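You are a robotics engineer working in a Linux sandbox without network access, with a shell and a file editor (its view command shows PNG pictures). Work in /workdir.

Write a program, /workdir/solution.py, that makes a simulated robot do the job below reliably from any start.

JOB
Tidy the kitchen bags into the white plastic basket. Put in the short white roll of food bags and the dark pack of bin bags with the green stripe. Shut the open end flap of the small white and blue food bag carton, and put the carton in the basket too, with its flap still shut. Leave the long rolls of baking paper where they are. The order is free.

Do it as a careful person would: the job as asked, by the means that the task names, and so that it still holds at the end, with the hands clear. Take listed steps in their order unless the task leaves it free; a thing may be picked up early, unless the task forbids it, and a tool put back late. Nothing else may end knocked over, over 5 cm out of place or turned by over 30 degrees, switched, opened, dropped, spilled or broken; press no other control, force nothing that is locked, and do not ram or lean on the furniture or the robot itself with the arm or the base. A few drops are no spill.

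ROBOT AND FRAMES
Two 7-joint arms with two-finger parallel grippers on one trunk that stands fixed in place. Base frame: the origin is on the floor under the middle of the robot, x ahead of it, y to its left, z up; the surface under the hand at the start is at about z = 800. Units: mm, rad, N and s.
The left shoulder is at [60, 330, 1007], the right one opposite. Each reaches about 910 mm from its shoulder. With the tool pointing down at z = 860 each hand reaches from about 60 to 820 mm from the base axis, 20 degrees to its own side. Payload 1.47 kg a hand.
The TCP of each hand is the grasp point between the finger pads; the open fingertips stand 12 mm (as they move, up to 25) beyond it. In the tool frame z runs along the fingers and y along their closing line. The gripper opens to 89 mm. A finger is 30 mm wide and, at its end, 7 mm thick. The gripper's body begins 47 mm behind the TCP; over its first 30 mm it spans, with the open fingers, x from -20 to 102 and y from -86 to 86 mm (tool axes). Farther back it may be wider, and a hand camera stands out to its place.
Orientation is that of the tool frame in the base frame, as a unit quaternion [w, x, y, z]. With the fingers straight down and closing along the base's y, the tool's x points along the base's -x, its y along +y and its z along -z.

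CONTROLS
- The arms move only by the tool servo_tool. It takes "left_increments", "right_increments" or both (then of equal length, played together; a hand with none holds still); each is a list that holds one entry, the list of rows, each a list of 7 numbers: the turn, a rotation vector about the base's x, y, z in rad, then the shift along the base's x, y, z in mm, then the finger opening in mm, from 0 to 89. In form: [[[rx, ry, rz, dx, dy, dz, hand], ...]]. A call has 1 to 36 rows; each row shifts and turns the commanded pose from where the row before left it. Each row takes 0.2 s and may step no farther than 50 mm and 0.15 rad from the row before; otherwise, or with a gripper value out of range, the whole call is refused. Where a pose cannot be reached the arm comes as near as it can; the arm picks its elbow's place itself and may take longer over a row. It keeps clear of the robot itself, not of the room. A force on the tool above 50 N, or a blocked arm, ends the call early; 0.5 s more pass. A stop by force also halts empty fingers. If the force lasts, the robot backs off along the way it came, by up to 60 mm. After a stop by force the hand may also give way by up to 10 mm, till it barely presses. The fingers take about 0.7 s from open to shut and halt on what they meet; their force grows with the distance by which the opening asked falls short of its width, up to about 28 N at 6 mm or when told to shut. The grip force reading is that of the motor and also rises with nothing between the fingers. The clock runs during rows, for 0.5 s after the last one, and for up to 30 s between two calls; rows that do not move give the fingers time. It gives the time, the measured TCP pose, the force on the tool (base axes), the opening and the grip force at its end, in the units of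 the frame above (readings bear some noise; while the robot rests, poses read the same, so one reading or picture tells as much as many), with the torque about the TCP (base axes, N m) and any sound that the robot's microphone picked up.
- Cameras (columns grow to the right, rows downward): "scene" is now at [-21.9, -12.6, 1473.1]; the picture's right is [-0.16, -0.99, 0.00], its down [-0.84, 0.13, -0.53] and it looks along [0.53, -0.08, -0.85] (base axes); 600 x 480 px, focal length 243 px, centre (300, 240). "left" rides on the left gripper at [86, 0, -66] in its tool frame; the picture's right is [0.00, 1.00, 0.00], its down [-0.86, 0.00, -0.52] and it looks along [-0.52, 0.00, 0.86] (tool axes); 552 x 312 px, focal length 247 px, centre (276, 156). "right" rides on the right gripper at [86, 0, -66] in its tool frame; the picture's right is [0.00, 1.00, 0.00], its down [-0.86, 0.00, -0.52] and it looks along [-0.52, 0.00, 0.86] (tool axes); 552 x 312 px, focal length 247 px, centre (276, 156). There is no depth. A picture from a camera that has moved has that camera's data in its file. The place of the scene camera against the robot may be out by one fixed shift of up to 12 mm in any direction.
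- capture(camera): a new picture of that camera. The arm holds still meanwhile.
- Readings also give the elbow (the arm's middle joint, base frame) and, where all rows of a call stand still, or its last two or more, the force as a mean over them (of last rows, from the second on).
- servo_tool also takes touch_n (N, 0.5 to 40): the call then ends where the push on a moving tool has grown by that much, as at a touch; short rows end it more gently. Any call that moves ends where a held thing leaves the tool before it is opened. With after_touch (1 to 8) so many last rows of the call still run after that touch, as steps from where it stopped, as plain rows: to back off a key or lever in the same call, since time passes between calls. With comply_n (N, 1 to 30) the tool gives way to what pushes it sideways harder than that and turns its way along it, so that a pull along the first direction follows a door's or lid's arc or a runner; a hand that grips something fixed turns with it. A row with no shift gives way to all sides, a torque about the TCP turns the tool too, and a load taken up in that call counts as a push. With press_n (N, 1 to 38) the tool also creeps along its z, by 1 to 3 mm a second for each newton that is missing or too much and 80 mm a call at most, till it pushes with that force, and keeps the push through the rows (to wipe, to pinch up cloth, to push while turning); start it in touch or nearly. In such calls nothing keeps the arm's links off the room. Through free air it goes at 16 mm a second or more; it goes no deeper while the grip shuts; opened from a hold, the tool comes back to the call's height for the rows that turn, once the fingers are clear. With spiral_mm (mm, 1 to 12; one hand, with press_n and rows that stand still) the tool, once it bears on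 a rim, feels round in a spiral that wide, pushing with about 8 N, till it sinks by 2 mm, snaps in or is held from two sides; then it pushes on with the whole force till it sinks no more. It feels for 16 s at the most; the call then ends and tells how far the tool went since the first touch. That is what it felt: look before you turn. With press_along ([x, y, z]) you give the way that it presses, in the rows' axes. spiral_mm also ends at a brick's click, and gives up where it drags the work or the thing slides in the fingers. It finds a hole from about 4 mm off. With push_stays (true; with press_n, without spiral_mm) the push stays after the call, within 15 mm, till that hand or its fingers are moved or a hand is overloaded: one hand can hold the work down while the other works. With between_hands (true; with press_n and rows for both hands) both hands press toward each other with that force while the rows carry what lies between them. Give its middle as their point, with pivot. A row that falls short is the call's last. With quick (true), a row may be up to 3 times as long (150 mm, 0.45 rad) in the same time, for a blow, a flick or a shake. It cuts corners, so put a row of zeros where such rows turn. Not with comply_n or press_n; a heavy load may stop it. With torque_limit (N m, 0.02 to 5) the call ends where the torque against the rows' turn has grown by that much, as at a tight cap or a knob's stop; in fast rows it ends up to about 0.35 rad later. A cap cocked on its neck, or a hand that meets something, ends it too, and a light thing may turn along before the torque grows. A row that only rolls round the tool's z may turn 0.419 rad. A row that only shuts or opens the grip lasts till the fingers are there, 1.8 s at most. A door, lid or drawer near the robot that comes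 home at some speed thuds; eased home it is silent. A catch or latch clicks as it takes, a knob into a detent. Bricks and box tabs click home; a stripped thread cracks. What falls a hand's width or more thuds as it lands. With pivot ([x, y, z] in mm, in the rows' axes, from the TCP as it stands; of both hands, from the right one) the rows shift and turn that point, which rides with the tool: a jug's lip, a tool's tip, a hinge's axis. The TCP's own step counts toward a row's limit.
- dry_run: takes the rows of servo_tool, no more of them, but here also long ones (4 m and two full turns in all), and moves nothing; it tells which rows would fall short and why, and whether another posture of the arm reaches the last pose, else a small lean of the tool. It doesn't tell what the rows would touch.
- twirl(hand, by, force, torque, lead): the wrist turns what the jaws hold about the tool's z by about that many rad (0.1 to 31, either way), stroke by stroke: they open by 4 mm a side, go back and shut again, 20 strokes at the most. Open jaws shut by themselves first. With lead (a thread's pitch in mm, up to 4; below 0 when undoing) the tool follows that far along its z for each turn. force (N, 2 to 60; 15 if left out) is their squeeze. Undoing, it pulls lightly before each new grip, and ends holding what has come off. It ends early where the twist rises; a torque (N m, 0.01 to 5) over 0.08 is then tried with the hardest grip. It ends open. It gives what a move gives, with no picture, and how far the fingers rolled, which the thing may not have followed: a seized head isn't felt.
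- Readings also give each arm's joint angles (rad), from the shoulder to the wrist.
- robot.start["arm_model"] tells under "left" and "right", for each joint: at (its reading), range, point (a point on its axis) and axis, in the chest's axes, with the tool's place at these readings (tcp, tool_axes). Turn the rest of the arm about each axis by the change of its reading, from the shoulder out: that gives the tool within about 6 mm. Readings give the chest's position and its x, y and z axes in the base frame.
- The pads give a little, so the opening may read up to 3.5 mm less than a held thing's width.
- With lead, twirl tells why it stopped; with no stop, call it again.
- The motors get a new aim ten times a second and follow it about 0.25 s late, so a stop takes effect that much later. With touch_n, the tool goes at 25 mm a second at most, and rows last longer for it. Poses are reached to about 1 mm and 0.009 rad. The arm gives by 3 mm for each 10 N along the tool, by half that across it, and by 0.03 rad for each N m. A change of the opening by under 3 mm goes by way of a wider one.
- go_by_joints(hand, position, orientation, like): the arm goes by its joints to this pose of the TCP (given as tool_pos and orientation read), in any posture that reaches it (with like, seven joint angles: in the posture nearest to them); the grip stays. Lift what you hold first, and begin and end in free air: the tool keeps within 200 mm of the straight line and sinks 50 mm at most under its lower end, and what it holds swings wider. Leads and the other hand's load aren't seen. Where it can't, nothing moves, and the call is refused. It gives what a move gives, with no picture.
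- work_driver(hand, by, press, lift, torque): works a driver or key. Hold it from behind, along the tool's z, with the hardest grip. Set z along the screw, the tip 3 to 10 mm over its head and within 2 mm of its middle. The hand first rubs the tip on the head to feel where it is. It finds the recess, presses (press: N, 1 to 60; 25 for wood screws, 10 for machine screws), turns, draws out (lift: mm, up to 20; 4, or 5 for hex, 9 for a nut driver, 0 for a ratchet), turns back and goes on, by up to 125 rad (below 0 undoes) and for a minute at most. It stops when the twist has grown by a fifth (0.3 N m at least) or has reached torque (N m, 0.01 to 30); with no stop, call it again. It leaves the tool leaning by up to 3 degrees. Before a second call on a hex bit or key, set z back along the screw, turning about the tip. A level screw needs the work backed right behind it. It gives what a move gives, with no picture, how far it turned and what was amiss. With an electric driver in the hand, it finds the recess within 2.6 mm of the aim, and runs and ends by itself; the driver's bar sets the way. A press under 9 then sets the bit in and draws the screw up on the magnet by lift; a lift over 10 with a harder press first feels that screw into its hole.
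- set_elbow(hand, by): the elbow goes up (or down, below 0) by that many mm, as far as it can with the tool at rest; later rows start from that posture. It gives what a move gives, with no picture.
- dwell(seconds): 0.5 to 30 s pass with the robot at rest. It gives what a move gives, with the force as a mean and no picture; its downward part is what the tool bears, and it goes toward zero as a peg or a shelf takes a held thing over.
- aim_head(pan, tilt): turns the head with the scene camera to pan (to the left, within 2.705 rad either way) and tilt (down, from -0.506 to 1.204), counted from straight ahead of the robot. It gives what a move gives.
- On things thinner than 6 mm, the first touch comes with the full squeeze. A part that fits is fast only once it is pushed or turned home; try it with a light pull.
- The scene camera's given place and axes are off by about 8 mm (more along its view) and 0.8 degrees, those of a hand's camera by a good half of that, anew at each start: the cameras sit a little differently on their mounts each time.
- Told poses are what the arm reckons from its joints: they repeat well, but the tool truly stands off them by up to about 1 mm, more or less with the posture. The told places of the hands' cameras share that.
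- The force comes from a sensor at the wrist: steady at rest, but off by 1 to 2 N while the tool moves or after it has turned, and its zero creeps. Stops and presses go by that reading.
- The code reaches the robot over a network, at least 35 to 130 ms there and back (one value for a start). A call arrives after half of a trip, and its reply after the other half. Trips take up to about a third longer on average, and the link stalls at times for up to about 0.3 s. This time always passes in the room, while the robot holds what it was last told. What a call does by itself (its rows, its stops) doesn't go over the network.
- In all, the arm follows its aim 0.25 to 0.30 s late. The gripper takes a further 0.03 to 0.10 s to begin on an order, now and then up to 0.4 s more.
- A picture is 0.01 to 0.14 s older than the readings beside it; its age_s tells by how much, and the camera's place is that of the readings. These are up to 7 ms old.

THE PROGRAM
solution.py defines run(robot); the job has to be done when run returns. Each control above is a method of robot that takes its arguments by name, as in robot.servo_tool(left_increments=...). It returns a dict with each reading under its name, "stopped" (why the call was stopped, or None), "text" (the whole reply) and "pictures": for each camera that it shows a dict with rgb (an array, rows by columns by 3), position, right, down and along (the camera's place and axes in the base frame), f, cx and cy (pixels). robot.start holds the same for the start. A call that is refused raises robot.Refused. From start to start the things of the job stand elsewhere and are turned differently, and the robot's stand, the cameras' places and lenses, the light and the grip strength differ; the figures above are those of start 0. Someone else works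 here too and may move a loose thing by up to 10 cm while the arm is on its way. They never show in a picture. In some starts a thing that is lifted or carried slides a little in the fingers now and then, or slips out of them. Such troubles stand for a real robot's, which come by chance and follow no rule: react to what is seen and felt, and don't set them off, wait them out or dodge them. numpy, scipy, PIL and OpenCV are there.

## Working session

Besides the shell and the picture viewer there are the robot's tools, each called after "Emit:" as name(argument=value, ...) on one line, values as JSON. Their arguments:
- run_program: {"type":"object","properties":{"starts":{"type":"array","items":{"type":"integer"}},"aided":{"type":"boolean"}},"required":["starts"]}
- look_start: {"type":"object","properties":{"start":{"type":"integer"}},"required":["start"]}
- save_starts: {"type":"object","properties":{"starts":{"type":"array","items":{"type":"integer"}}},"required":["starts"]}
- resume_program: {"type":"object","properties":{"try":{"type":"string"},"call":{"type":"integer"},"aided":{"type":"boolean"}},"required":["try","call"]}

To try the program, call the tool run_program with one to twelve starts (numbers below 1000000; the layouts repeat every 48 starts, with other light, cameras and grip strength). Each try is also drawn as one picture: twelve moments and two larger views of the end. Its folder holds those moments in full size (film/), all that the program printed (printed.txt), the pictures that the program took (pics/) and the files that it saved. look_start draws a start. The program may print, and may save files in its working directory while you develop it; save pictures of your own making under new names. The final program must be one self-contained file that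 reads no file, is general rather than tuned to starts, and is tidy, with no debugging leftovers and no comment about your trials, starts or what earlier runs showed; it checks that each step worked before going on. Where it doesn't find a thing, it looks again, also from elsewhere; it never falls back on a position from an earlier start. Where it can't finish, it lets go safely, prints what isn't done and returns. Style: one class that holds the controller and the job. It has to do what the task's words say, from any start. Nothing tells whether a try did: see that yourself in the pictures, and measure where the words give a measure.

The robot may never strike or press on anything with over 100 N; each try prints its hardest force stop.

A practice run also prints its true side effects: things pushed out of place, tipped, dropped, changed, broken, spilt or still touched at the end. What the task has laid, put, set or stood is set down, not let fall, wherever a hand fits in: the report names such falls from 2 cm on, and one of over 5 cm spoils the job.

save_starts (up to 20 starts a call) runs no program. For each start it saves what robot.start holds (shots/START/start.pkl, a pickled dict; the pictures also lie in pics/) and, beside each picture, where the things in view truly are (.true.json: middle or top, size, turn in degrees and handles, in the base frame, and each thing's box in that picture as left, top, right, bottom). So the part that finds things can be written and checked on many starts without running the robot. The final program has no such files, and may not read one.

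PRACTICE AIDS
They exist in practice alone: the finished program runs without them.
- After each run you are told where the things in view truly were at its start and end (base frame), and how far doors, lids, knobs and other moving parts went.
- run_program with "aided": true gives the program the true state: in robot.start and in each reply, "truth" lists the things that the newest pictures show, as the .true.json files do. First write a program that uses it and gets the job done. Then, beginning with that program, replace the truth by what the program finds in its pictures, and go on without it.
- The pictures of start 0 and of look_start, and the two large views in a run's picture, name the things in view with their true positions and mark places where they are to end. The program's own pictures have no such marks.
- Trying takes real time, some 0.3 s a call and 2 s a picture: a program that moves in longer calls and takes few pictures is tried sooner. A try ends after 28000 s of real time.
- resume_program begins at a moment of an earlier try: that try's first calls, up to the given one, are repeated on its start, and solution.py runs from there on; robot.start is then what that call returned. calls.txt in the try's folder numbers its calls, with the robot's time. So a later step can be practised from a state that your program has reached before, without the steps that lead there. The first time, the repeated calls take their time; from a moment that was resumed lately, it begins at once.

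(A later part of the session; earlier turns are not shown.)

```bash
cd /workdir; cat src/c_see.py
```

```text
    # ---------------------------------------------------------------- pictures

    @staticmethod
    def project(view, points):
        rays = (points - view.position) @ view.axes
        return view.centre + view.f * rays[..., :2] / np.maximum(rays[..., 2:], 1.0)

    @staticmethod
    def sample(image, pixels):
        """Interpolated values of an image; 0 outside it."""
        return map_coordinates(image, [pixels[..., 1], pixels[..., 0]], order=1)

    def make_view(self, camera, picture):
        """A picture with its camera, the maps that tell things from the counter, and what is hidden."""
        view = Record(camera=camera, position=np.array(picture["position"], float), f=picture["f"],
                      centre=np.array([picture["cx"], picture["cy"]]) - 0.5,
                      axes=np.column_stack([picture[k] for k in ("right", "down", "along")]))
        rgb = cv2.GaussianBlur(np.asarray(picture["rgb"], np.float32), (0, 0), 0.6)
        view.clear = self.clear_pixels(view, rgb.shape[:2])
        red, green, blue = cv2.split(rgb)
        values = blue[view.clear > 0] if view.clear.any() else blue
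        dark = max(np.median(values[values <= np.percentile(values, 95) / 3 + values.min()]), 8.0)
        view.light = 1 - np.exp(-blue / (3.5 * dark))
        view.blue = (blue - red) / (blue + red + dark)
        greenness = (green - np.maximum(red, blue)) / (green + dark)
        yellowness = (np.minimum(red, 1.2 * green) - blue) / (red + 2 * dark) - np.abs(red - green) / (red + dark)
        view.colour = np.maximum(np.clip((greenness - 0.08) / 0.1, 0, 1), np.clip((yellowness - 0.2) / 0.1, 0, 1))
        return view

    def clear_pixels(self, view, shape):
        """1 where the picture shows the room, 0 where the robot or a held thing is in the way."""
        clear = np.ones(shape, np.uint8)
        solids = []
        for hand in HANDS:
            solids += [apply(self.tool(hand), part) for part in self.hand_parts(self.width(hand))]
            if self.held and self.held.hand == hand:
                solids.append(apply(self.tool(hand) @ self.held.offset, corners(self.held.thing.size + 6)))
            ball = np.vstack([np.eye(3), -np.eye(3), corners(1.15)]) * 66
            chain = self.arm_chain(hand, self.joints(hand))
            solids += [np.vstack([a + ball, b + ball]) for a, b in zip(chain, chain[1:])]
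        for solid in solids:
            pairs = (solid[:, None] + (solid[None] - solid[:, None]) * np.linspace(0, 0.5, 4)[:, None, None, None])
            points = pairs.reshape(-1, 3)
            points = points[(points - view.position) @ view.axes[:, 2] > 12]
            if len(points) > 2:
                cv2.fillConvexPoly(clear, cv2.convexHull(self.project(view, points).astype(np.int32)), 0)
        clear = cv2.erode(clear, np.ones((7, 7), np.uint8), borderValue=0)
        return clear.astype(np.float32)

    # ---------------------------------------------------------------- finding things in a picture

    @staticmethod
    def make_thing(name, x, y, yaw, on_side=False, hinge=None, base=COUNTER):
        """A thing lying flat, x along it; hinge points from a carton's axis to its open flap's fold at +x."""
        size = np.array(SIZE[name], float)[[0, 2, 1] if on_side else [0, 1, 2]]
        return Record(name=name, size=size, hinge=hinge, zoom=1.0, score=0.0,
                      pose=shift(x, y, base + size[2] / 2) @ turn(Z, yaw))

    @staticmethod
    def flap_points(thing, along, across):
        """Points on a carton's open flap, by shares of its length and width, in the carton's frame."""
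        hinge = thing.hinge
        fold = np.cross(hinge, X)
        length = np.abs(hinge) @ thing.size
        out = X * np.sin(FLAP_OPEN) - hinge * (np.cos(FLAP_OPEN) if hinge[2] >= 0 else 0)
        shares = grid(along, across)
        return (X * thing.size[0] + hinge * length) / 2 + shares[:, :1] * length * out + shares[:, 1:] * fold * thing.size

    def convex_parts(self, thing):
        """Corner points of the convex parts whose outline is seen, in the thing's frame."""
        half = thing.size / 2
        angles = np.arange(16) * np.pi / 8 + np.pi / 16
        ring = np.column_stack([np.cos(angles), np.sin(angles)])
        if thing.name == BASKET:
            rim, neck, foot = (np.column_stack([np.sign(ring) * (half[:2] - 30 - inset) + 30 * ring, np.full(16, z)])
                               for inset, z in ((0, half[2] - 2), (14, half[2] - 2), (35, -half[2])))
            return [rim, np.vstack([neck, foot])]
        if thing.name in ROUND:
            return [np.vstack([np.column_stack([np.full(16, end), ring * half[1]]) for end in (-half[0], half[0])])]
        flap = [] if thing.hinge is None else [self.flap_points(thing, (0, 1), (-0.5, 0.5))]
        return [corners(thing.size)] + flap

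    def outline(self, view, thing):
        """Points along a thing's outline in a view: their places, pixels and outward normals."""
        solids = [apply(thing.pose, part * [thing.zoom, thing.zoom, 1]) for part in self.convex_parts(thing)]
        shadows = [self.project(view, solid).astype(np.float32) for solid in solids]
        hulls = [cv2.convexHull(shadow, returnPoints=False)[:, 0] for shadow in shadows]
        spacing = cv2.arcLength(shadows[0][hulls[0]], True) / 90
        found = []
        for k, hull in enumerate(hulls):
            loop = np.append(hull, hull[0])
            sides = np.diff(shadows[k][loop], axis=0)
            run = np.append(0, np.cumsum(np.linalg.norm(sides, axis=1) + 1e-6))
            steps = np.arange(spacing / 2, run[-1], spacing)
            side = np.searchsorted(run, steps) - 1
            share = ((steps - run[side]) / np.diff(run)[side])[:, None]
            points = solids[k][loop[side]] * (1 - share) + solids[k][loop[side + 1]] * share
            normals = sides[side][:, ::-1] * [1, -1] / np.diff(run)[side, None]
            pixels = self.project(view, points)
            keep = np.ones(len(points), bool)
            if len(hulls) > 1 and (k or thing.name != BASKET):
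                other = shadows[1 - k][hulls[1 - k]]
                keep = np.array([cv2.pointPolygonTest(other, tuple(p), False) < 0 for p in pixels + normals], bool)
            found.append((points[keep], pixels[keep], normals[keep]))
        return [np.vstack(column) for column in zip(*found)]

    def edges(self, view, pixels, normals, reach):
        """The best light-to-dark step within reach of each outline pixel: offset, height, whether in sight."""
        offsets = np.arange(-np.ceil(reach) - 1.5, np.ceil(reach) + 1.6, 0.5)
        line = pixels[:, None] + normals[:, None] * offsets[:, None]
        light, clear = self.sample(view.light, line), self.sample(view.clear, line)
        steps = (light[:, :-6] - light[:, 6:]) * (np.minimum(clear[:, :-6], clear[:, 6:]) > 0.9)
        offsets = offsets[3:-3]
        best = np.argmax(steps * (1 - 0.4 * (offsets / offsets[-1]) ** 2), axis=1)
        return offsets[best], steps[np.arange(len(best)), best], clear[:, clear.shape[1] // 2] > 0.9

    def fit_outline(self, view, thing):
        """Slide and turn a light thing on the counter till its outline lies on the picture's edges; score it.

        The zoom takes up the few percent by which the camera's place and lens are not known.
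        """
        firm = 0.12 if thing.name == BASKET else 0.25
        scale = view.f / np.linalg.norm(thing.pose[:3, 3] - view.position)
        for reach in (26, 18, 12, 8, 5, 3):
            reach = max(reach * scale, 2.0)
            points, pixels, normals = self.outline(view, thing)
            offsets, steps, _ = self.edges(view, pixels, normals, reach)
            arms = (points - thing.pose[:3, 3]) * [0.01, 0.01, 0]
            motions = (X, Y, np.cross(Z, arms), arms)
            slopes = np.column_stack([np.sum((self.project(view, points + m) - pixels) * normals, 1) for m in motions])
            move, damping = np.zeros(4), scale ** 2 * np.array([0.05, 0.05, 0.05, 2 + 6 * reach])
            pull = damping * [0, 0, 0, 100 * (1 - thing.zoom)]
            for _ in range(4):
                weights = np.clip(steps / firm - 0.3, 0, 1) / (1 + (3 * (offsets - slopes @ move) / reach) ** 2)
                weighted = slopes.T * weights
                move = np.linalg.solve(weighted @ slopes + np.diag(damping), weighted @ offsets + pull)
            thing.pose = shift(move[0], move[1]) @ thing.pose @ turn(Z, move[2] / 100)
            thing.zoom = np.clip(thing.zoom + move[3] / 100, 0.94, 1.06)
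        points, pixels, normals = self.outline(view, thing)
        _, steps, seen = self.edges(view, pixels, normals, max(2.0 * scale, 1.0))
        agree = np.clip(steps / firm, 0, 1)
        local = apply(np.linalg.inv(thing.pose), points)[:, :2] / (thing.size[:2] / 2)
        borders = [seen & (sign * local[:, k] > 0.97 - 0.5 * k) for k, sign in product((0, 1), (-1, 1))]
        worst = min((agree[border].mean() for border in borders if border.sum() > 3), default=0.0)
        thing.seen = seen.mean()
        thing.score = agree[seen].sum() / max(seen.sum(), 1) * (0.75 + 0.25 * worst)
        return thing

    def proposals(self, view, name, region, count):
        """Rough places (x, y, yaw) in a region where a patch of the thing's size stands out."""
        length, width, height = SIZE[name]
        plane = BASKET_RIM if name == BASKET else COUNTER + height / 2
        cell = 3.0
        low, high = region[0] - length, region[1] + length
        xs, ys = np.meshgrid(np.arange(low[0], high[0], cell), np.arange(low[1], high[1], cell), indexing="ij")
        pixels = self.project(view, np.stack([xs, ys, np.full_like(xs, plane)], -1)).astype(np.float32)
        light, colour, clear = (cv2.remap(m, pixels, None, cv2.INTER_LINEAR) for m in (view.light, view.colour, view.clear))
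        if name == PACK:
            colour *= clear
            mark = cv2.blur(np.maximum(colour, self.lettering(light, 7)), (5, 5))
            likely = (cv2.blur(colour, (37, 37)) > 0.004) & (mark > 0.1)
        else:
            mark = light
            likely = cv2.blur(light, (9, 9)) > 0.5
        mark = np.where(clear > 0.9, mark, np.nan)
        likely &= (xs >= region[0, 0]) & (xs <= region[1, 0]) & (ys >= region[0, 1]) & (ys <= region[1, 1])
        stride = 4 if name == BASKET else 3
        centres = np.stack([xs, ys], -1)[::stride, ::stride][likely[::stride, ::stride]]
        slant = (centres - view.position[:2]) / (view.position[2] - plane)
        spread = np.linspace(-0.75, 0.75, 6)
        border = np.vstack([grid(spread, (-1, 1)), grid((-1, 1), spread * (1 if name == BASKET else 0.5))])
        outward = np.where(np.abs(border) == 1, border, 0)
        places, scores = [], []
        for yaw in np.arange(0, np.pi, np.pi / (45 if length > 300 else 24)):
            axes = turn(Z, yaw)[:2, :2]
            lean = np.abs(slant @ axes)
            half = np.array([length + 30 * (name == CARTON), width]) / 2 + lean * height / 2 * (name != BASKET)
            if name in ROUND:
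                half[:, 1] = width / 2 * np.hypot(1, lean[:, 1])
            band = outward * [{CARTON: 30, PACK: 25}.get(name, 11), 13 if name == PACK else 11]
            rim = border * half[:, None]
            if name == BASKET:
                rim += outward * np.maximum(-outward * (slant @ axes)[:, None] * 85 - 30, 0)
            cells = [((centres[:, None] + (rim + s * band) @ axes.T - low) / cell).astype(int) for s in (-1, 1)]
            inner, outer = (mark[c[..., 0].clip(0, len(xs) - 1), c[..., 1].clip(0, xs.shape[1] - 1)] for c in cells)
            scores.append(np.nan_to_num(np.clip((inner - outer) / 0.35, -0.5, 1), nan=0.25).mean(1))
            places.append(np.column_stack([centres, np.full(len(centres), yaw)]))
        places, scores = np.vstack(places), np.concatenate(scores)
        picked = []
        while len(picked) < count and len(scores) and scores.max() > 0.33:
            picked.append(places[np.argmax(scores)])
            scores[np.linalg.norm(places[:, :2] - picked[-1][:2], axis=1) < 70] = 0
        return picked

    @staticmethod
    def lettering(light, size):
        """1 on light strokes that are thinner than size cells."""
        strokes = cv2.morphologyEx(light, cv2.MORPH_TOPHAT, np.ones((size, size), np.uint8))
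        return np.clip((strokes - 0.18) / 0.15, 0, 1)

    def top_view(self, view, image, pose, half_length, half_width):
        """An image resampled at 2 mm over the x-y plane of a pose, and the cells' x and y."""
        along, across = np.meshgrid(np.arange(-half_length, half_length + 1, 2.0),
                                    np.arange(-half_width, half_width + 1, 2.0))
        points = apply(pose, np.stack([along, across, np.zeros_like(along)], -1).reshape(-1, 3))
        return self.sample(image, self.project(view, points)).reshape(along.shape), along, across

    def fit_pack(self, view, x, y, yaw):
        """The dark pack has no sure outline on the dark counter: lay its shape round its print instead."""
        pack = self.make_thing(PACK, x, y, yaw)
        for margin in (20, 14, 10):
            (light, along, across), (colour, _, _), (clear, _, _) = (
                self.top_view(view, image, pack.pose, 150, 90) for image in (view.light, view.colour, view.clear))
            eye = apply(np.linalg.inv(pack.pose), view.position[None])[0]
            half_width = pack.size[1] / 2 * np.hypot(1, eye[1] / eye[2])
            near = (np.abs(across) < half_width + margin) & (np.abs(along) < pack.size[0] / 2 + 1.5 * margin)
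            letters = self.lettering(light, 9) * (np.abs(along) < 70 + margin)
            mass = np.maximum(colour, 0.7 * letters) * clear
            cells, weights = np.column_stack([along[near], across[near]]), mass[near]
            best = (-1.0,)
            for angle in np.radians(np.arange(-10, 11, 1.0)):
                u, v = (cells @ turn(Z, angle)[:2, :2]).T
                profile = np.histogram(v, np.arange(-90, 91, 2.0), weights=weights)[0]
                best = max(best, (np.sum(cv2.GaussianBlur(profile, (0, 0), 1.0) ** 2), angle))
            u, v = (cells @ turn(Z, best[1])[:2, :2]).T
            middles = [self.middle(values, weights, half) for values, half in ((u, 92), (v, half_width))]
            pack.pose = pack.pose @ turn(Z, best[1]) @ shift(*middles)
        inside = (np.abs(across) < half_width + 3) & (np.abs(along) < 85)
        around = ~near & (np.abs(across) < half_width + 30) & (np.abs(along) < 125)
        covered = np.mean((mass * inside).sum(0)[np.abs(along[0]) < 70] > 2)
        tinted = min((colour * clear)[inside].mean() / 0.05, 1.0)
        plain = np.clip(1.6 - 2 * np.percentile(light[inside] * (1 - colour[inside]), 30), 0, 1)
        pack.seen = clear[(np.abs(across) < half_width) & (np.abs(along) < 110)].mean()
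        alone = np.clip(1 - 3 * mass[around].mean() - 3 * colour[around].mean(), 0, 1)
        on_counter = np.clip((0.55 - np.median(light[around])) / 0.2, 0.3, 1)
        pack.score = covered * tinted * plain * alone * on_counter
        return pack

    @staticmethod
    def middle(values, weights, half):
        """The middle of the window of a given half size that holds most of the weight."""
        centres = np.arange(-30, 30.1, 1.0)
        inside = np.clip((half + 3 - np.abs(values - centres[:, None])) / 6, 0, 1) @ weights
        return centres[inside >= 0.985 * inside.max()].mean()

    def fit_carton(self, view, x, y, yaw, any_side):
        """Fit the carton with its flap open at either end or shut, and keep the likeliest."""
        kinds = [(False, Z), (False, None)]
        if any_side:
            kinds += [(False, -Z), (True, Y), (True, -Y), (True, None)]
        fits = []
        for (on_side, hinge), flip in product(kinds, (0, np.pi)):
            carton = self.make_thing(CARTON, x, y, yaw + flip, on_side, hinge)
            carton.pose = carton.pose @ shift(-20)
            self.fit_outline(view, carton)
            top = grid(np.linspace(-0.47, 0.47, 30), np.linspace(-0.4, 0.4, 9), (0.5,)) * carton.size
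            pixels = self.project(view, apply(carton.pose, top))
            blue, light = self.sample(view.blue, pixels), self.sample(view.light, pixels)
            white = np.median(blue)
            printed = np.clip((np.percentile(blue, 93) - white) / 0.04, 0, 1)
            carton.score *= (0.6 + 0.4 * printed) * np.clip(np.percentile(light, 15) / 0.5, 0, 1)
            carton.score -= 0.3 * max(np.mean(blue[top[:, 0] < -60] > white + 0.06) - 0.4, 0)
            carton.score -= 0.3 * max(np.mean(blue[top[:, 0] > 60] > white + 0.06) - 0.4, 0)
            if hinge is Z:
                flap = apply(carton.pose, self.flap_points(carton, (0.2, 0.4, 0.6, 0.8), (-0.3, 0, 0.3)))
                carton.score -= 0.2 * np.mean(self.sample(view.blue, self.project(view, flap)) < white + 0.03)
            carton.score -= 0.03 * (on_side or (hinge is not None and hinge[2] < 0))
            fits.append(carton)
        return max(fits, key=lambda carton: carton.score)

    def fit(self, view, name, x, y, yaw, close=False):
        if name == PACK:
            return self.fit_pack(view, x, y, yaw)
        if name == CARTON:
            return self.fit_carton(view, x, y, yaw, close)
        thing = self.fit_outline(view, self.make_thing(name, x, y, yaw))
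        if name == BASKET:
            (light, _, _), (clear, _, _) = (self.top_view(view, image, thing.pose @ shift(z=55), 180, 125)
                                            for image in (view.light, view.clear))
            shown = clear >= clear.max()
            thing.score *= np.clip((np.mean(cv2.blur(light, (7, 7))[shown] > 0.5) - 0.6) / 0.3, 0, 1)
        else:
            (light, _, _), (blue, _, _), (clear, _, _) = (
                self.top_view(view, image, thing.pose, thing.size[0] / 2 - 22, 10)
                for image in (view.light, view.blue, view.clear))
            shown = clear >= clear.max()
            plain = np.clip(1.6 - np.ptp(np.percentile(blue[shown], (5, 95))) / 0.08, 0.3, 1)
            thing.score *= plain * np.clip(np.percentile(light[shown], 10) / 0.6, 0, 1)
        return thing

    def detect(self, view, name, near=None, radius=140):
        """All fits of a thing in a view, best first: over the whole work area, or round a point."""
        if near is None:
            region = np.array([[-150.0, -950.0], [1000.0, 950.0]])
        else:
            region = near[:2] + np.array([[-radius], [radius]])
        close = near is not None and view.camera != "scene"
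        fits = [self.fit(view, name, *place, close) for place in self.proposals(view, name, region, 4 if near is None else 2)]
        return sorted(fits, key=lambda thing: -thing.score * min(thing.seen + 0.35, 1))
```

```bash
cd /workdir; cat src/d_plan.py
```

```text
    # ---------------------------------------------------------------- planning

    @staticmethod
    def distance_to(thing, points):
        """The distance of points from the upright block that a thing takes up, flap included; below 0 inside."""
        local = (points - thing.pose[:3, 3]) @ thing.pose[:3, :3]
        flap = 0 if thing.hinge is None else 26
        out = np.stack([np.abs(local[..., 0] - flap) - flap, np.abs(local[..., 1]), local[..., 2]], -1) - thing.size / 2
        return np.linalg.norm(np.maximum(out, 0), axis=-1) + np.minimum(out.max(-1), 0)

    def room(self, points, but=()):
        """The least distance of a set of points (or of each set) from the known things and the arms' columns."""
        distances = [self.distance_to(thing, points) for name, thing in self.things.items() if name not in but]
        for hand in HANDS:
            distances.append(np.linalg.norm((points - self.shoulder(hand))[..., :2], axis=-1) - 80)
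        return np.min(distances, axis=(0, -1))

    def body_points(self, thing):
        """Points over a thing's surface, in its own frame."""
        half = thing.size / 2
        if thing.name in ROUND:
            section = [level(k * np.pi / 4)[:2] * half[1] for k in range(8)]
        else:
            section = grid((-1, 0, 1), (-1, 0, 1)) * half[1:]
        points = np.array([[x, *yz] for x in np.linspace(-half[0], half[0], 7) for yz in section])
        if thing.hinge is None:
            return points
        return np.vstack([points, self.flap_points(thing, (0.5, 1), (-0.5, 0.5))])

    def raised(self, hand, pose, load=None):
        """A pose at carrying height over a given one, leaning outward as far as the reach calls for."""
        points = self.hand_points(60) if load is None else np.vstack([self.hand_points(60), load])
        outward = level(heading(pose[:3, 3] - self.shoulder(hand)))
        for lean in np.radians((0, 6, 12, 18, 25, 32, -8, -16)):
            over = frame(pose[:3, 3], pose[:3, 2], pose[:3, 0])
            over[:3, :3] = turn(np.cross(outward, Z), lean)[:3, :3] @ pose[:3, :3]
            over[2, 3] += max(CARRY_HEIGHT - apply(over, points)[:, 2].min(), 0)
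            if self.stretch(hand, over) < 630 and self.follows(hand, [pose, over]):
                return over
        return None

    def places_in_basket(self, hand, thing, offset):
        """Costs and tool poses for setting a held thing down in the basket, cheapest first."""
        basket = self.things[BASKET]
        floor = basket.pose @ shift(z=BASKET_FLOOR - basket.pose[2, 3])
        body, tool = self.body_points(thing), np.linalg.inv(offset)
        fingers = self.hand_points(thing.size[1] + 8)
        fingers = apply(tool, np.vstack([fingers, fingers[fingers[:, 2] > -75] - Z * 25]))
        more_to_come = len(self.contents) < len(ITEMS) - 1
        costs, poses = [], []
        for quarter, roll in product(range(4), (0, 8, -8, 15, -15, 22, -22, 30, -30, 37, -37)):
            if thing.name == CARTON and abs(roll) > 25:
                continue
            lie = turn(Z, quarter * np.pi / 2) @ turn(X, np.radians(roll))
            lie[2, 3] = -apply(lie, body)[:, 2].min()
            crosswise = quarter % 2
            spots = (grid(np.arange(-126, 127, 6), (-8, 0, 8), (0,)) if crosswise else
                     grid(np.arange(-48, 49, 16), np.arange(-76, 77, 4), (0,)))
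            hand_at = apply(lie, fingers)
            drop = max(-hand_at[:, 2].min(), 0)
            hand_at = hand_at[hand_at[:, 2] < BASKET_RIM - BASKET_FLOOR + 15] + spots[:, None]
            body_at = apply(lie, body) + spots[:, None]
            walls = np.minimum(self.room_in_basket(hand_at), self.room_in_basket(body_at))
            cost = shortfall(walls, 15, 5) + 1e3 * (walls < 2) + (drop / 8) ** 2
            cost += (roll / (16 if thing.name == CARTON else 28)) ** 2
            for content in self.contents.values():
                cost += np.minimum(shortfall(self.distance_to(content, body_at).min(1), 18, 7), 14)
                cost += np.minimum(shortfall(self.distance_to(content, hand_at).min(1), 8, 7), 14)
            if more_to_come and crosswise:
                cost += (126 - np.abs(spots[:, 0])) / 14
            elif more_to_come:
                cost += (76 - np.abs(spots[:, 1])) / 10 + 3 * (thing.name == ROLL)
            at = np.repeat((floor @ lie @ tool)[None], len(spots), 0)
            at[:, :3, 3] += spots @ floor[:3, :3].T
            costs.append(cost + self.strain(hand, shift(z=40) @ at))
            poses.append(at)
        costs, poses = np.concatenate(costs), np.vstack(poses)
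        order = np.argsort(costs)[:np.sum(costs < 1e3)]
        return costs[order], poses[order]

    @staticmethod
    def room_in_basket(points):
        """The least distance of each set of points from the basket's walls and rim, in the frame of its floor."""
        height = points[..., 2:] / (BASKET_RIM - BASKET_FLOOR)
        inside = BASKET_INSIDE[0] + np.minimum(height, 1) * (BASKET_INSIDE[1] - BASKET_INSIDE[0]) - np.abs(points[..., :2])
        return np.maximum(inside.min(-1), points[..., 2] + BASKET_FLOOR - BASKET_RIM).min(-1)

    def first_way_down(self, hand, thing, offset, costs, poses):
        """The cheapest of the sorted poses that the arm can come down to: cost, pose, and the pose over it."""
        load = apply(offset, self.body_points(thing))
        failed = []
        for cost, pose in zip(costs, poses):
            if sum(np.abs(pose[:3, :3] - other[:3, :3]).max() < 0.01 for other in failed) > 2:
                continue
            over = self.raised(hand, shift(z=40) @ pose, load) if self.follows(hand, [pose]) else None
            if over is not None:
                return cost, pose, over
            failed.append(pose)
            if len(failed) > 40:
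                break
        return np.inf, None, None

    def grips(self, hand, thing):
        """The grips across a lying thing that leave room for the hand, cheapest first."""
        found = []
        width = thing.size[1]
        shut = self.hand_points(width)
        rolls = (0, 10, -10, 20, -20) if thing.name in ROUND else (0,)
        alongs = (0, 15, -15, 35, -35) + ((55, -55) if thing.name == CARTON else ())
        for opening in (min(width + 36, 89), width + 18):
            fingers = self.hand_points(opening)
            both = np.vstack([fingers, shut])
            for flip, pitch, roll in product((0, np.pi), (0, 10, -10, 20, -20, 30, -30, 40, -40, 50), rolls):
                rolled = thing.pose @ turn(X, np.radians(roll))
                lean = turn(Z, flip) @ turn(Y, np.pi + np.radians(pitch))
                low = apply(rolled @ lean, both)[:, 2].min() - (thing.pose[2, 3] - thing.size[2] / 2)
                rise = ((14 if thing.name == CARTON else 5) - low) / rolled[2, 2]
                if -apply(lean, shut)[:, 2].min() - rise < (8 if thing.name in ROUND else -8):
                    continue
                for along in alongs:
                    relative = shift(along * np.cos(flip), 0, rise) @ lean
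                    pose = rolled @ relative
                    room = self.room(apply(pose, np.vstack([fingers, fingers - Z * 30])))
                    cost = ((pitch / 30) ** 2 + (roll / 20) ** 2 + (along / 40) ** 2 + shortfall(room, 18, 8)
                            + 0.5 * (pose[2, 0] < -0.1) + 0.7 * (flip != 0 and thing.hinge is not None)
                            + self.strain(hand, shift(z=40) @ pose))
                    if room > 3 and cost < 1e3:
                        found.append(Record(hand=hand, cost=cost, opening=opening, roll=np.radians(roll), pose=pose,
                                            offset=np.linalg.inv(relative), kind=(pitch, along)))
        return sorted(found, key=lambda grip: grip.cost)

    def workable(self, grip):
        poses = [grip.pose, grip.pose @ shift(z=-55), shift(z=40) @ grip.pose]
        return self.follows(grip.hand, poses) and self.raised(grip.hand, poses[2]) is not None

    def choose_grip(self, thing):
        """The best grip that can take a thing to the basket; else the best to bring it nearer; else None."""
        options = []
        for hand in HANDS:
            grips = self.grips(hand, thing)
            places = {}
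            for grip in grips:
                if hand != self.basket_hand() or grip.cost > 6 or (options and grip.cost > min(options)[0]):
                    break
                if places.get(grip.kind, 0) is not None and len(places) < 14 and self.workable(grip):
                    shut = Record(**{**vars(thing), "hinge": None})
                    ways = self.places_in_basket(hand, shut, grip.offset)
                    cost = self.first_way_down(hand, shut, grip.offset, *ways)[0]
                    places[grip.kind] = None
                    options.append((grip.cost + cost, len(options), True, grip))
            nearer = next((grip for grip in grips[:40] if self.workable(grip)), None)
            if nearer is not None:
                detour = 40 if thing.name in self.brought_nearer else 14
                options.append((nearer.cost + detour, len(options), False, nearer))
        if not options or min(options)[0] == np.inf:
            return None
        _, _, direct, grip = min(options)
        grip.direct = direct
        return grip

    def basket_hand(self):
        basket = self.things[BASKET].pose[:3, 3]
        return min(HANDS, key=lambda hand: np.linalg.norm(basket - self.shoulder(hand)))

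    def work_spots(self, reach):
        """Points round the middle of the places where things lay, so surely over the counter, and their costs."""
        steps = grid(np.arange(-reach, reach + 1, 30), np.arange(-reach, reach + 1, 30), (0,))
        steps = steps[np.linalg.norm(steps, axis=1) <= reach]
        middle = np.mean(list(self.first_places.values()), axis=0) * [1, 1, 0]
        return middle + steps, (np.linalg.norm(steps, axis=1) / 110) ** 2

    def places_on_counter(self, hand, thing, offset):
        """Costs and tool poses for setting a held thing down within easy reach of the basket's hand."""
        spots, spot_costs = self.work_spots(210)
        distance = np.linalg.norm((spots - self.shoulder(self.basket_hand()))[:, :2], axis=1)
        spot_costs += shortfall(-distance, -600, 40) + shortfall(distance, 330, 40)
        tool = np.linalg.inv(offset)
        points = np.vstack([self.body_points(thing), apply(tool, self.hand_points(89))[::2]])
        costs, poses = [], []
        for yaw in np.arange(12) * np.pi / 6:
            lie = np.repeat((shift(z=COUNTER + thing.size[2] / 2) @ turn(Z, yaw))[None], len(spots), 0)
            lie[:, :3, 3] += spots
            room = self.room(apply(lie, points), but=[thing.name])
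            costs.append(spot_costs + shortfall(room, 70, 25) + 1e3 * (room < 15) + self.strain(hand, lie @ tool))
            poses.append(lie @ tool)
        costs, poses = np.concatenate(costs), np.vstack(poses)
        order = np.argsort(costs)[:np.sum(costs < 1e3)]
        return costs[order], poses[order]

    def choose_draw(self, thing):
        """A way to draw a carton nearer with the fingertips on its top: hand, pose at the touch, shift."""
        options = []
        top = thing.pose[:3, 3] + Z * thing.size[2] / 2
        body = apply(thing.pose, self.body_points(thing))
        for hand, lean in product(HANDS, np.radians((25, 33, 40, 46, 52))):
            outward = level(heading(top - self.shoulder(hand)))
            pose = frame(top, outward * np.sin(lean) - Z * np.cos(lean), outward) @ shift(15, 0, -self.finger_tip(30))
            for swerve, length in product(np.radians((0, 15, -15, 30, -30, 45, -45)), (80, 120, 160, 200)):
                way = -length * level(heading(outward) + swerve)
                room = self.room(body + way * np.linspace(0.2, 1, 6)[:, None, None], but=[thing.name]).min()
                left = min(np.linalg.norm((top + way - self.shoulder(h))[:2]) for h in HANDS)
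                cost = (shortfall(room, 45, 15) + shortfall(-left, -650, 40) + swerve ** 2 + lean + length / 400
                        + self.strain(hand, pose))
                options.append((cost, len(options), hand, pose, way))
        for cost, _, hand, pose, way in sorted(options)[:60]:
            if cost < 1e3 and self.follows(hand, [shift(z=25) @ pose, pose, shift(*way) @ pose]):
                return hand, pose, way
        return None

    def flap_stroke(self, carton, pose, lean, twist):
        """Poses for shut fingertips that fold the flap of a carton at a pose: beside it, over it, past it, home."""
        out, hinge = pose[:3, 0], pose[:3, :3] @ carton.hinge
        fold = pose[:3, 3] + (out * carton.size[0] + hinge * (np.abs(carton.hinge) @ carton.size)) / 2
        tips = [fold + out * a + hinge * b for a, b in ((95, 50), (27, 50), (27, -34), (-10, -34))]
        axis = -out * np.cos(lean) - hinge * np.sin(lean)
        return [frame(tip, axis, -hinge) @ turn(Z, twist) @ shift(z=-self.finger_tip(0)) for tip in tips]

    def choose_flap_stroke(self, holder, carton, offset):
        """Where to hold the carton, and the lean and twist of the other hand that shuts its flap."""
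        pusher = OTHER[holder]
        spots, spot_costs = self.work_spots(180)
        tool = np.linalg.inv(offset)
        holding, pushing = apply(tool, self.hand_points(carton.size[1])), self.hand_points(0)
        options = []
        for lean, twist in product(np.radians((45, 25, 0)), np.radians((0, 90, -90, 180))):
            stroke = self.flap_stroke(carton, np.eye(4), lean, twist)
            swept = np.vstack([apply(pose, pushing) for pose in stroke])
            apart = cdist(swept, holding).min()
            height = max(CARRY_HEIGHT + carton.size[2] / 2, BASKET_RIM + 20 - swept[:, 2].min())
            for yaw in np.arange(18) * np.pi / 9:
                at = np.repeat((shift(z=height) @ turn(Z, yaw))[None], len(spots), 0)
                at[:, :3, 3] += spots
                toward = self.shoulder(pusher) - spots
                cost = (spot_costs + (wrap(np.arctan2(toward[:, 1], toward[:, 0]) - yaw) / 0.7) ** 2
                        + self.strain(holder, at @ tool) + self.strain(pusher, at @ stroke[3])
                        + shortfall(apart, 30, 10) + 1e3 * (apart < 12) + 0.2 * abs(twist) + 2 * (0.8 - lean))
                options += [(cost[k], len(options) + n, at[k], lean, twist) for n, k in enumerate(np.argsort(cost)[:3])]
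        for cost, _, at, lean, twist in sorted(options)[:150]:
            stroke = self.flap_stroke(carton, at, lean, twist)
            if cost < 1e3 and self.follows(holder, [at @ tool]) and self.follows(pusher, stroke):
                arms = [self.arm_points(h, self.inverse(h, p))[:-3] for h, p in ((holder, at @ tool), (pusher, stroke[3]))]
                if cdist(*arms).min() > 160:
                    return at @ tool, lean, twist
        raise RuntimeError("no way to reach the flap")

    def view_cost(self, hand, thing, poses):
        """A cost for hand poses by how much of a thing the hand's camera misses, and how far and aslant it sees it."""
        points = apply(thing.pose, np.vstack([corners(thing.size + [30, 30, 0]), self.body_points(thing)[::4]]))
        lens = self.lens[hand]
        rays = apply(np.linalg.inv(poses @ lens.pose), points)
        across, down = (rays[..., k] / np.maximum(rays[..., 2], 1) for k in (0, 1))
        missed = (np.abs(across) > 1.05) | (np.abs(down) > 0.58) | ((down > 0.15) & (np.abs(across) > 0.3))
        sight = thing.pose[:3, 3] - (poses @ lens.pose)[:, :3, 3]
        distance = np.linalg.norm(sight, axis=1)
        return 8 * missed.mean(1) + distance / 250 + 4 * (1 + sight[:, 2] / distance) + self.strain(hand, poses)

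    def first_reachable(self, hand, poses, costs):
        points = self.hand_points(89)
        for k in np.argsort(costs)[:60]:
            if costs[k] < 1e3 and self.room(apply(poses[k], points)) > 25 and self.follows(hand, [poses[k]]):
                return poses[k]
        raise RuntimeError("no pose to look from")

    def view_from_above(self, hand, thing):
        """A hand pose on the way from the shoulder to a thing that shows all of it."""
        sight = (thing.pose[:3, 3] - self.shoulder(hand)) * [1, 1, 0]
        distance, outward = np.linalg.norm(sight), unit(sight)
        heights = (1060, 1120, 1180) if thing.name == BASKET else (1000, 1050, 1100)
        poses = np.array([
            frame(self.shoulder(hand) * [1, 1, 0] + outward * max(distance - back, 250) + Z * height,
                  outward * np.sin(lean) - Z * np.cos(lean), outward) @ turn(Z, twist)
            for back, height, lean, twist in product((0, 50, 100, 150, 200, 260), heights, np.radians((0, 15, 30, 42)),
                                                     np.radians(np.arange(-150, 151, 30)))])
        return self.first_reachable(hand, poses, self.view_cost(hand, thing, poses))

    def view_before_grip(self, grip, thing):
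        """A pose a little back from a grip that shows the thing between the open fingers."""
        outward = level(heading(grip.pose[:3, 3] - self.shoulder(grip.hand)))
        poses, costs = [], []
        for aside, back, lean in product((0, 25, 50, 75), (110, 140, 170), (0, 0.15, 0.3, 0.45)):
            pose = grip.pose.copy()
            pose[:3, :3] = turn(np.cross(outward, Z), lean)[:3, :3] @ pose[:3, :3]
            pose = pose @ shift(aside, 0, -back)
            pose[2, 3] += max(CARRY_HEIGHT - 10 - apply(pose, self.hand_points(89))[:, 2].min(), 0)
            poses.append(pose)
            costs.append(lean + aside / 200 + 1e3 * (not self.follows(grip.hand, [grip.pose, pose])))
        poses = np.array(poses)
        return self.first_reachable(grip.hand, poses, costs + self.view_cost(grip.hand, thing, poses))
```

```bash
cd /workdir; cat src/e_job.py
```

```text
    # ---------------------------------------------------------------- moving

    def call(self, control, **arguments):
        """Use a control and keep its readings; raises where a held thing has left the fingers."""
        reply = getattr(self.robot, control)(**arguments)
        self.state.update(reply)
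        self.clicked |= "click" in str(reply.get("heard", ""))
        if self.held and self.width(self.held.hand) < self.held.width - 14:
            name, self.held = self.held.thing.name, None
            raise RuntimeError(f"the {name} slipped from the fingers")
        return reply

    def look(self, camera):
        return self.make_view(camera, self.call("capture", camera=camera)["pictures"][camera])

    def slide(self, hand, *poses, step=30.0, **options):
        """Take the tool along straight lines through poses; returns why it stopped early, or None."""
        rows, last = [], self.tool(hand)
        for pose in poses:
            twist, offset = gap(last, pose)
            count = int(np.ceil(max(np.linalg.norm(offset) / step, np.linalg.norm(twist) / 0.1, 1)))
            rows += [[*(twist / count).tolist(), *(offset / count).tolist(), float(self.opening[hand])]] * count
            last = pose
        for first in range(0, len(rows), 36):
            stopped = self.call("servo_tool", **{hand + "_increments": [rows[first:first + 36]]}, **options)["stopped"]
            if stopped:
                return stopped
        return None

    def go(self, hand, *poses, step=30.0):
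        """Slide through free air, and check that the tool got there."""
        stopped = self.slide(hand, *poses, step=step)
        twist, offset = gap(self.tool(hand), poses[-1])
        if stopped or np.linalg.norm(offset) > 12 or np.linalg.norm(twist) > 0.08:
            raise RuntimeError(f"the {hand} hand fell short: {stopped or 'out of reach'}")

    def set_opening(self, hand, opening):
        self.opening[hand] = opening
        self.slide(hand, self.tool(hand))

    def travel(self, hand, pose):
        """Go to a pose by the joints, so that the elbow stays up and the wrist keeps clear of its ends."""
        goal = self.inverse(hand, pose)
        if goal is None:
            raise RuntimeError(f"the {hand} hand cannot reach a pose")
        for joints in self.route(hand, self.joints(hand), goal):
            pose = self.forward(hand, joints)[0]
            x, y, z, w = Rotation.from_matrix(pose[:3, :3]).as_quat().tolist()
            stopped = self.call("go_by_joints", hand=hand, position=pose[:3, 3].tolist(), orientation=[w, x, y, z],
                                like=joints.tolist())["stopped"]
            if stopped:
                raise RuntimeError(f"the {hand} arm was stopped: {stopped}")

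    def route(self, hand, start, goal, depth=2):
        """Postures up to a goal, with more in between where the hand would sag or swing out wide."""
        points = self.hand_points(89)
        if self.held and self.held.hand == hand:
            points = np.vstack([points, apply(self.held.offset, self.body_points(self.held.thing))])
        tools = np.array([self.forward(hand, joints)[0] for joints in np.linspace(start, goal, 9)])
        lowest = apply(tools, points)[..., 2].min(1)
        sag = min(lowest[0], lowest[-1], CARRY_HEIGHT) - lowest.min()
        shoulder = self.shoulder(hand)
        chord = (tools[0, :3, 3] + tools[-1, :3, 3]) / 2
        radius, wanted = (np.linalg.norm((point - shoulder)[:2]) for point in (tools[4, :3, 3], chord))
        wanted = max(wanted, 380)
        if depth == 0 or (sag < 8 and radius < wanted + 35):
            return [goal]
        middle = tools[4].copy()
        middle[:2, 3] = shoulder[:2] + (middle[:2, 3] - shoulder[:2]) * min(wanted / radius, 1)
        middle[2, 3] += max(sag, 0) + 5
        between = self.inverse(hand, middle, (start + goal) / 2)
        if between is None:
            return [goal]
        return self.route(hand, start, between, depth - 1) + self.route(hand, between, goal, depth - 1)

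    def rise(self, hand):
        """Bring the hand and its load up to carrying height."""
        pose = self.tool(hand)
        load = apply(self.held.offset, self.body_points(self.held.thing)) if self.held and self.held.hand == hand else None
        points = self.hand_points(60) if load is None else np.vstack([self.hand_points(60), load])
        missing = CARRY_HEIGHT - apply(pose, points)[:, 2].min()
        if missing > 15:
            first = shift(z=min(missing, 40)) @ pose
            over = self.raised(hand, first, load)
            self.slide(hand, first, shift(z=missing) @ pose if over is None else over)

    def perch(self, hand, azimuth=65, gaze=-55):
        """A high pose near the shoulder; the angles, in degrees outward, turn the arm and the camera's gaze."""
        azimuth, gaze = np.radians([azimuth, gaze]) * SIDE[hand]
        return frame(self.shoulder(hand) * [1, 1, 0] + level(azimuth) * 270 + Z * 1200, -Z, -level(gaze))

    def park(self, hand):
        if np.linalg.norm(np.append(*gap(self.tool(hand), self.perch(hand))) * [99, 99, 99, 1, 1, 1]) > 10:
            self.rise(hand)
            self.travel(hand, self.perch(hand))

    # ---------------------------------------------------------------- looking for things

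    def views(self):
        """Pictures of the counter from more and more places."""
        for hand in HANDS:
            self.park(hand)
        yield [self.look(camera) for camera in ("scene", *HANDS)]
        for azimuth, gaze in ((65, 20), (10, -25), (75, 100), (-35, -70)):
            for hand in HANDS:
                self.travel(hand, self.perch(hand, azimuth, gaze))
                view = self.look(hand)
                self.park(hand)
                yield [view]

    def sighting(self, views, name):
        """The best fit of a thing over some views; a fit counts for more where another view bears it out."""
        fits = [(view, thing) for view in views for thing in self.detect(view, name)
                if thing.score > 0.6 and thing.seen > 0.6 and self.plausible(thing)]
        best, best_weight = None, 0.85
        for view, thing in fits:
            support = max((other.score for elsewhere, other in fits if elsewhere is not view
                           and np.linalg.norm(other.pose[:2, 3] - thing.pose[:2, 3]) < 60), default=0.0)
            distance = np.linalg.norm(thing.pose[:3, 3] - view.position)
            weight = thing.score * min(thing.seen + 0.25, 1) + 0.3 * support + 0.1 * (0.8 - distance / 1000)
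            if weight > best_weight:
                best, best_weight = thing, weight
        return best

    def plausible(self, thing):
        """A thing does not lie inside another, or where it was looked for in vain."""
        middle = thing.pose[:3, 3]
        others = [other for name, other in self.things.items() if name != thing.name]
        return (all(self.distance_to(other, middle) > 5 for other in others)
                and all(np.linalg.norm(middle - place) > 50 for name, place in self.misses if name == thing.name))

    def search(self, names):
        """Look over the counter till the named things are found, and note all others on the way."""
        for name in names:
            self.things.pop(name, None)
        wanted = [name for name in (BASKET, PAPER, CARTON, ROLL, PACK) if name not in self.contents]
        for views in self.views():
            for name in list(wanted):
                thing = self.sighting(views, name)
                if thing is not None:
                    self.things[name] = thing
                    self.first_places.setdefault(name, thing.pose[:3, 3])
                    wanted.remove(name)
            if all(name in self.things for name in names):
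                return

    def look_closely(self, hand, name):
        """Fit a thing anew in the hand's camera, near where it was last seen."""
        before = self.things[name]
        view = self.look(hand)
        fits = [self.fit(view, name, *before.pose[:2, 3], heading(before.pose[:, 0]), close=True)]
        if fits[0].score < 0.9 or name != BASKET:
            fits += self.detect(view, name, before.pose[:3, 3])
        thing = max(fits, key=lambda fit: fit.score * min(fit.seen + 0.35, 1))
        if thing.score < 0.65 or thing.seen < 0.4:
            self.misses.append((name, self.things.pop(name).pose[:3, 3]))
            raise RuntimeError(f"the {name} is not where it was seen")
        if name == BASKET and thing.pose[:3, 0] @ before.pose[:3, 0] < 0:
            thing.pose = thing.pose @ turn(Z, np.pi)
        self.things[name] = thing
        return thing

    def measure_basket(self):
        hand = self.basket_hand()
        self.park(OTHER[hand])
        for _ in range(3):
            self.travel(hand, self.view_from_above(hand, self.things[BASKET]))
            if self.look_closely(hand, BASKET).seen > 0.7:
                return

    # ---------------------------------------------------------------- the steps of the job

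    def pick_up(self, name):
        """Grip a thing and lift it; returns whether this grip can take it to the basket."""
        grip = None
        for _ in range(7):
            thing = self.things[name]
            if grip is None:
                grip = self.choose_grip(thing)
            if grip is None:
                self.draw_nearer(name)
                continue
            hand = grip.hand
            self.park(OTHER[hand])
            if self.opening[hand] != 89:
                self.set_opening(hand, 89.0)
            self.travel(hand, self.view_before_grip(grip, thing))
            seen = self.look_closely(hand, name)
            if seen.hinge is None and seen.pose[:3, 0] @ thing.pose[:3, 0] < 0:
                seen.pose = seen.pose @ turn(Z, np.pi)
            twist, offset = gap(thing.pose, seen.pose)
            grip.pose = seen.pose @ np.linalg.inv(thing.pose) @ grip.pose
            same = np.array_equal(seen.hinge, thing.hinge) and np.array_equal(seen.size, thing.size)
            if same and np.linalg.norm(offset) < 12 and np.linalg.norm(twist) < 0.08 and self.workable(grip):
                self.take(seen, grip)
                return grip.direct
            grip = None
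        raise RuntimeError(f"no grip on the {name}")

    def take(self, thing, grip):
        hand = grip.hand
        self.opening[hand] = grip.opening
        self.go(hand, grip.pose @ shift(z=-55))
        if self.slide(hand, grip.pose, step=10, touch_n=6):
            self.go(hand, grip.pose @ shift(z=-55))
            raise RuntimeError(f"the fingers met something on the way down to the {thing.name}")
        self.set_opening(hand, 0.0)
        if not thing.size[1] - 14 < self.width(hand) < thing.size[1] + 8:
            self.let_go(hand, grip.opening)
            raise RuntimeError(f"the fingers did not close round the {thing.name}")
        self.held = Record(hand=hand, thing=self.things.pop(thing.name), offset=grip.offset, width=self.width(hand))
        self.rise(hand)

    def let_go(self, hand, opening):
        """Open the fingers, draw them back along their length and rise."""
        self.held = None
        self.set_opening(hand, opening)
        self.slide(hand, self.tool(hand) @ shift(z=-35), step=18)
        self.rise(hand)

    def draw_nearer(self, name):
        """Slide a thing that no grip can reach toward the robot, with the fingertips on its top."""
        choice = self.choose_draw(self.things[name])
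        if choice is None:
            raise RuntimeError(f"the {name} is out of reach")
        hand = choice[0]
        self.park(OTHER[hand])
        self.travel(hand, self.view_before_grip(Record(hand=hand, pose=choice[1]), self.things[name]))
        thing = self.look_closely(hand, name)
        choice = self.choose_draw(thing)
        if choice is None or choice[0] != hand or self.choose_grip(thing) is not None:
            return
        _, pose, way = choice
        self.opening[hand] = 30.0
        self.go(hand, shift(z=25) @ pose)
        if self.slide(hand, shift(z=-10) @ pose, step=5, touch_n=2.5):
            self.slide(hand, shift(*way) @ self.tool(hand), step=10, press_n=4, press_along=[0, 0, -1])
            thing.pose = shift(*way) @ thing.pose
        self.rise(hand)

    def shut_flap(self):
        """Fold the held carton's flap with the other hand's fingertips till its tab clicks home."""
        holder, carton = self.held.hand, self.held.thing
        pusher = OTHER[holder]
        pose, lean, twist = self.choose_flap_stroke(holder, carton, self.held.offset)
        self.travel(holder, pose)
        self.set_opening(pusher, 0.0)
        beside, over, past, home = self.flap_stroke(carton, self.tool(holder) @ self.held.offset, lean, twist)
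        self.travel(pusher, beside)
        self.clicked = False
        for _ in range(2):
            self.go(pusher, over)
            self.slide(pusher, past, step=10, touch_n=6)
            self.slide(pusher, shift(*gap(past, home)[1]) @ self.tool(pusher), step=5, touch_n=3)
            self.go(pusher, shift(*gap(over, beside)[1]) @ past, beside)
            if self.clicked:
                carton.hinge = None
                break
        self.park(pusher)
        self.set_opening(pusher, 89.0)

    def set_down(self, pose, over, depth):
        """Lower the held thing toward a tool pose till it bears, at most by depth further; returns the height left."""
        hand = self.held.hand
        self.travel(hand, over)
        if not self.slide(hand, shift(z=40) @ pose, step=10, touch_n=4):
            if not self.slide(hand, shift(z=-depth) @ pose, step=5, touch_n=2.5):
                return None
        return self.tool(hand)[2, 3] - pose[2, 3]

    def put_on_counter(self):
        """Lay the held thing where the basket's hand can take it well."""
        hand, thing, offset = self.held.hand, self.held.thing, self.held.offset
        _, pose, over = self.first_way_down(hand, thing, offset, *self.places_on_counter(hand, thing, offset))
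        if pose is None:
            raise RuntimeError(f"no free place for the {thing.name}")
        if self.set_down(pose, over, 12) is None:
            raise RuntimeError(f"the {thing.name} met no counter")
        lie = self.tool(hand) @ offset
        self.things[thing.name] = self.make_thing(thing.name, *lie[:2, 3], heading(lie[:, 0]),
                                                  thing.size[1] < thing.size[2], thing.hinge)
        self.brought_nearer.add(thing.name)
        self.let_go(hand, min(thing.size[1] + 20, 89))

    def put_in_basket(self):
        hand, thing, offset = self.held.hand, self.held.thing, self.held.offset
        _, pose, over = self.first_way_down(hand, thing, offset, *self.places_in_basket(hand, thing, offset))
        if pose is None:
            raise RuntimeError(f"no place in the basket for the {thing.name}")
        height = self.set_down(pose, over, 12)
        if height is None or height > 60:
            raise RuntimeError(f"the {thing.name} did not come to rest in the basket")
        lie = np.linalg.inv(self.things[BASKET].pose) @ self.tool(hand) @ offset
        self.contents[thing.name] = self.make_thing(thing.name, *lie[:2, 3], heading(lie[:, 0]),
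                                                    thing.size[1] < thing.size[2], base=max(height, 0))
        self.let_go(hand, self.held.width + 11)
        self.set_opening(hand, 89.0)

    def tidy(self, name):
        """One go at bringing a thing into the basket."""
        missing = [wanted for wanted in (BASKET, name) if wanted not in self.things]
        if missing:
            self.search(missing)
            if any(wanted not in self.things for wanted in missing):
                raise RuntimeError(f"the {' and the '.join(missing)} could not be found")
            self.measure_basket()
        direct = self.pick_up(name)
        if direct and self.held.thing.hinge is not None:
            self.shut_flap()
        if direct and self.held.thing.hinge is None:
            self.put_in_basket()
            self.measure_basket()
        else:
            self.put_on_counter()

    def recover(self):
        """After a setback: lay down what is held and get both hands out of the way."""
        if self.held:
            self.rise(self.held.hand)
            self.put_on_counter()
        for hand in HANDS:
            self.rise(hand)
            self.set_opening(hand, 89.0)

    def run(self):
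        self.search([BASKET, *ITEMS])
        self.measure_basket()
        for name in ITEMS:
            for _ in range(6):
                if name in self.contents:
                    break
                try:
                    self.tidy(name)
                except (RuntimeError, self.robot.Refused) as setback:
                    print("Setback:", setback)
                    self.recover()
        for hand in HANDS:
            self.park(hand)
        for name in ITEMS:
            if name not in self.contents:
                print(f"Not done: the {name} is not in the basket.")


def run(robot):
    Tidier(robot).run()
```

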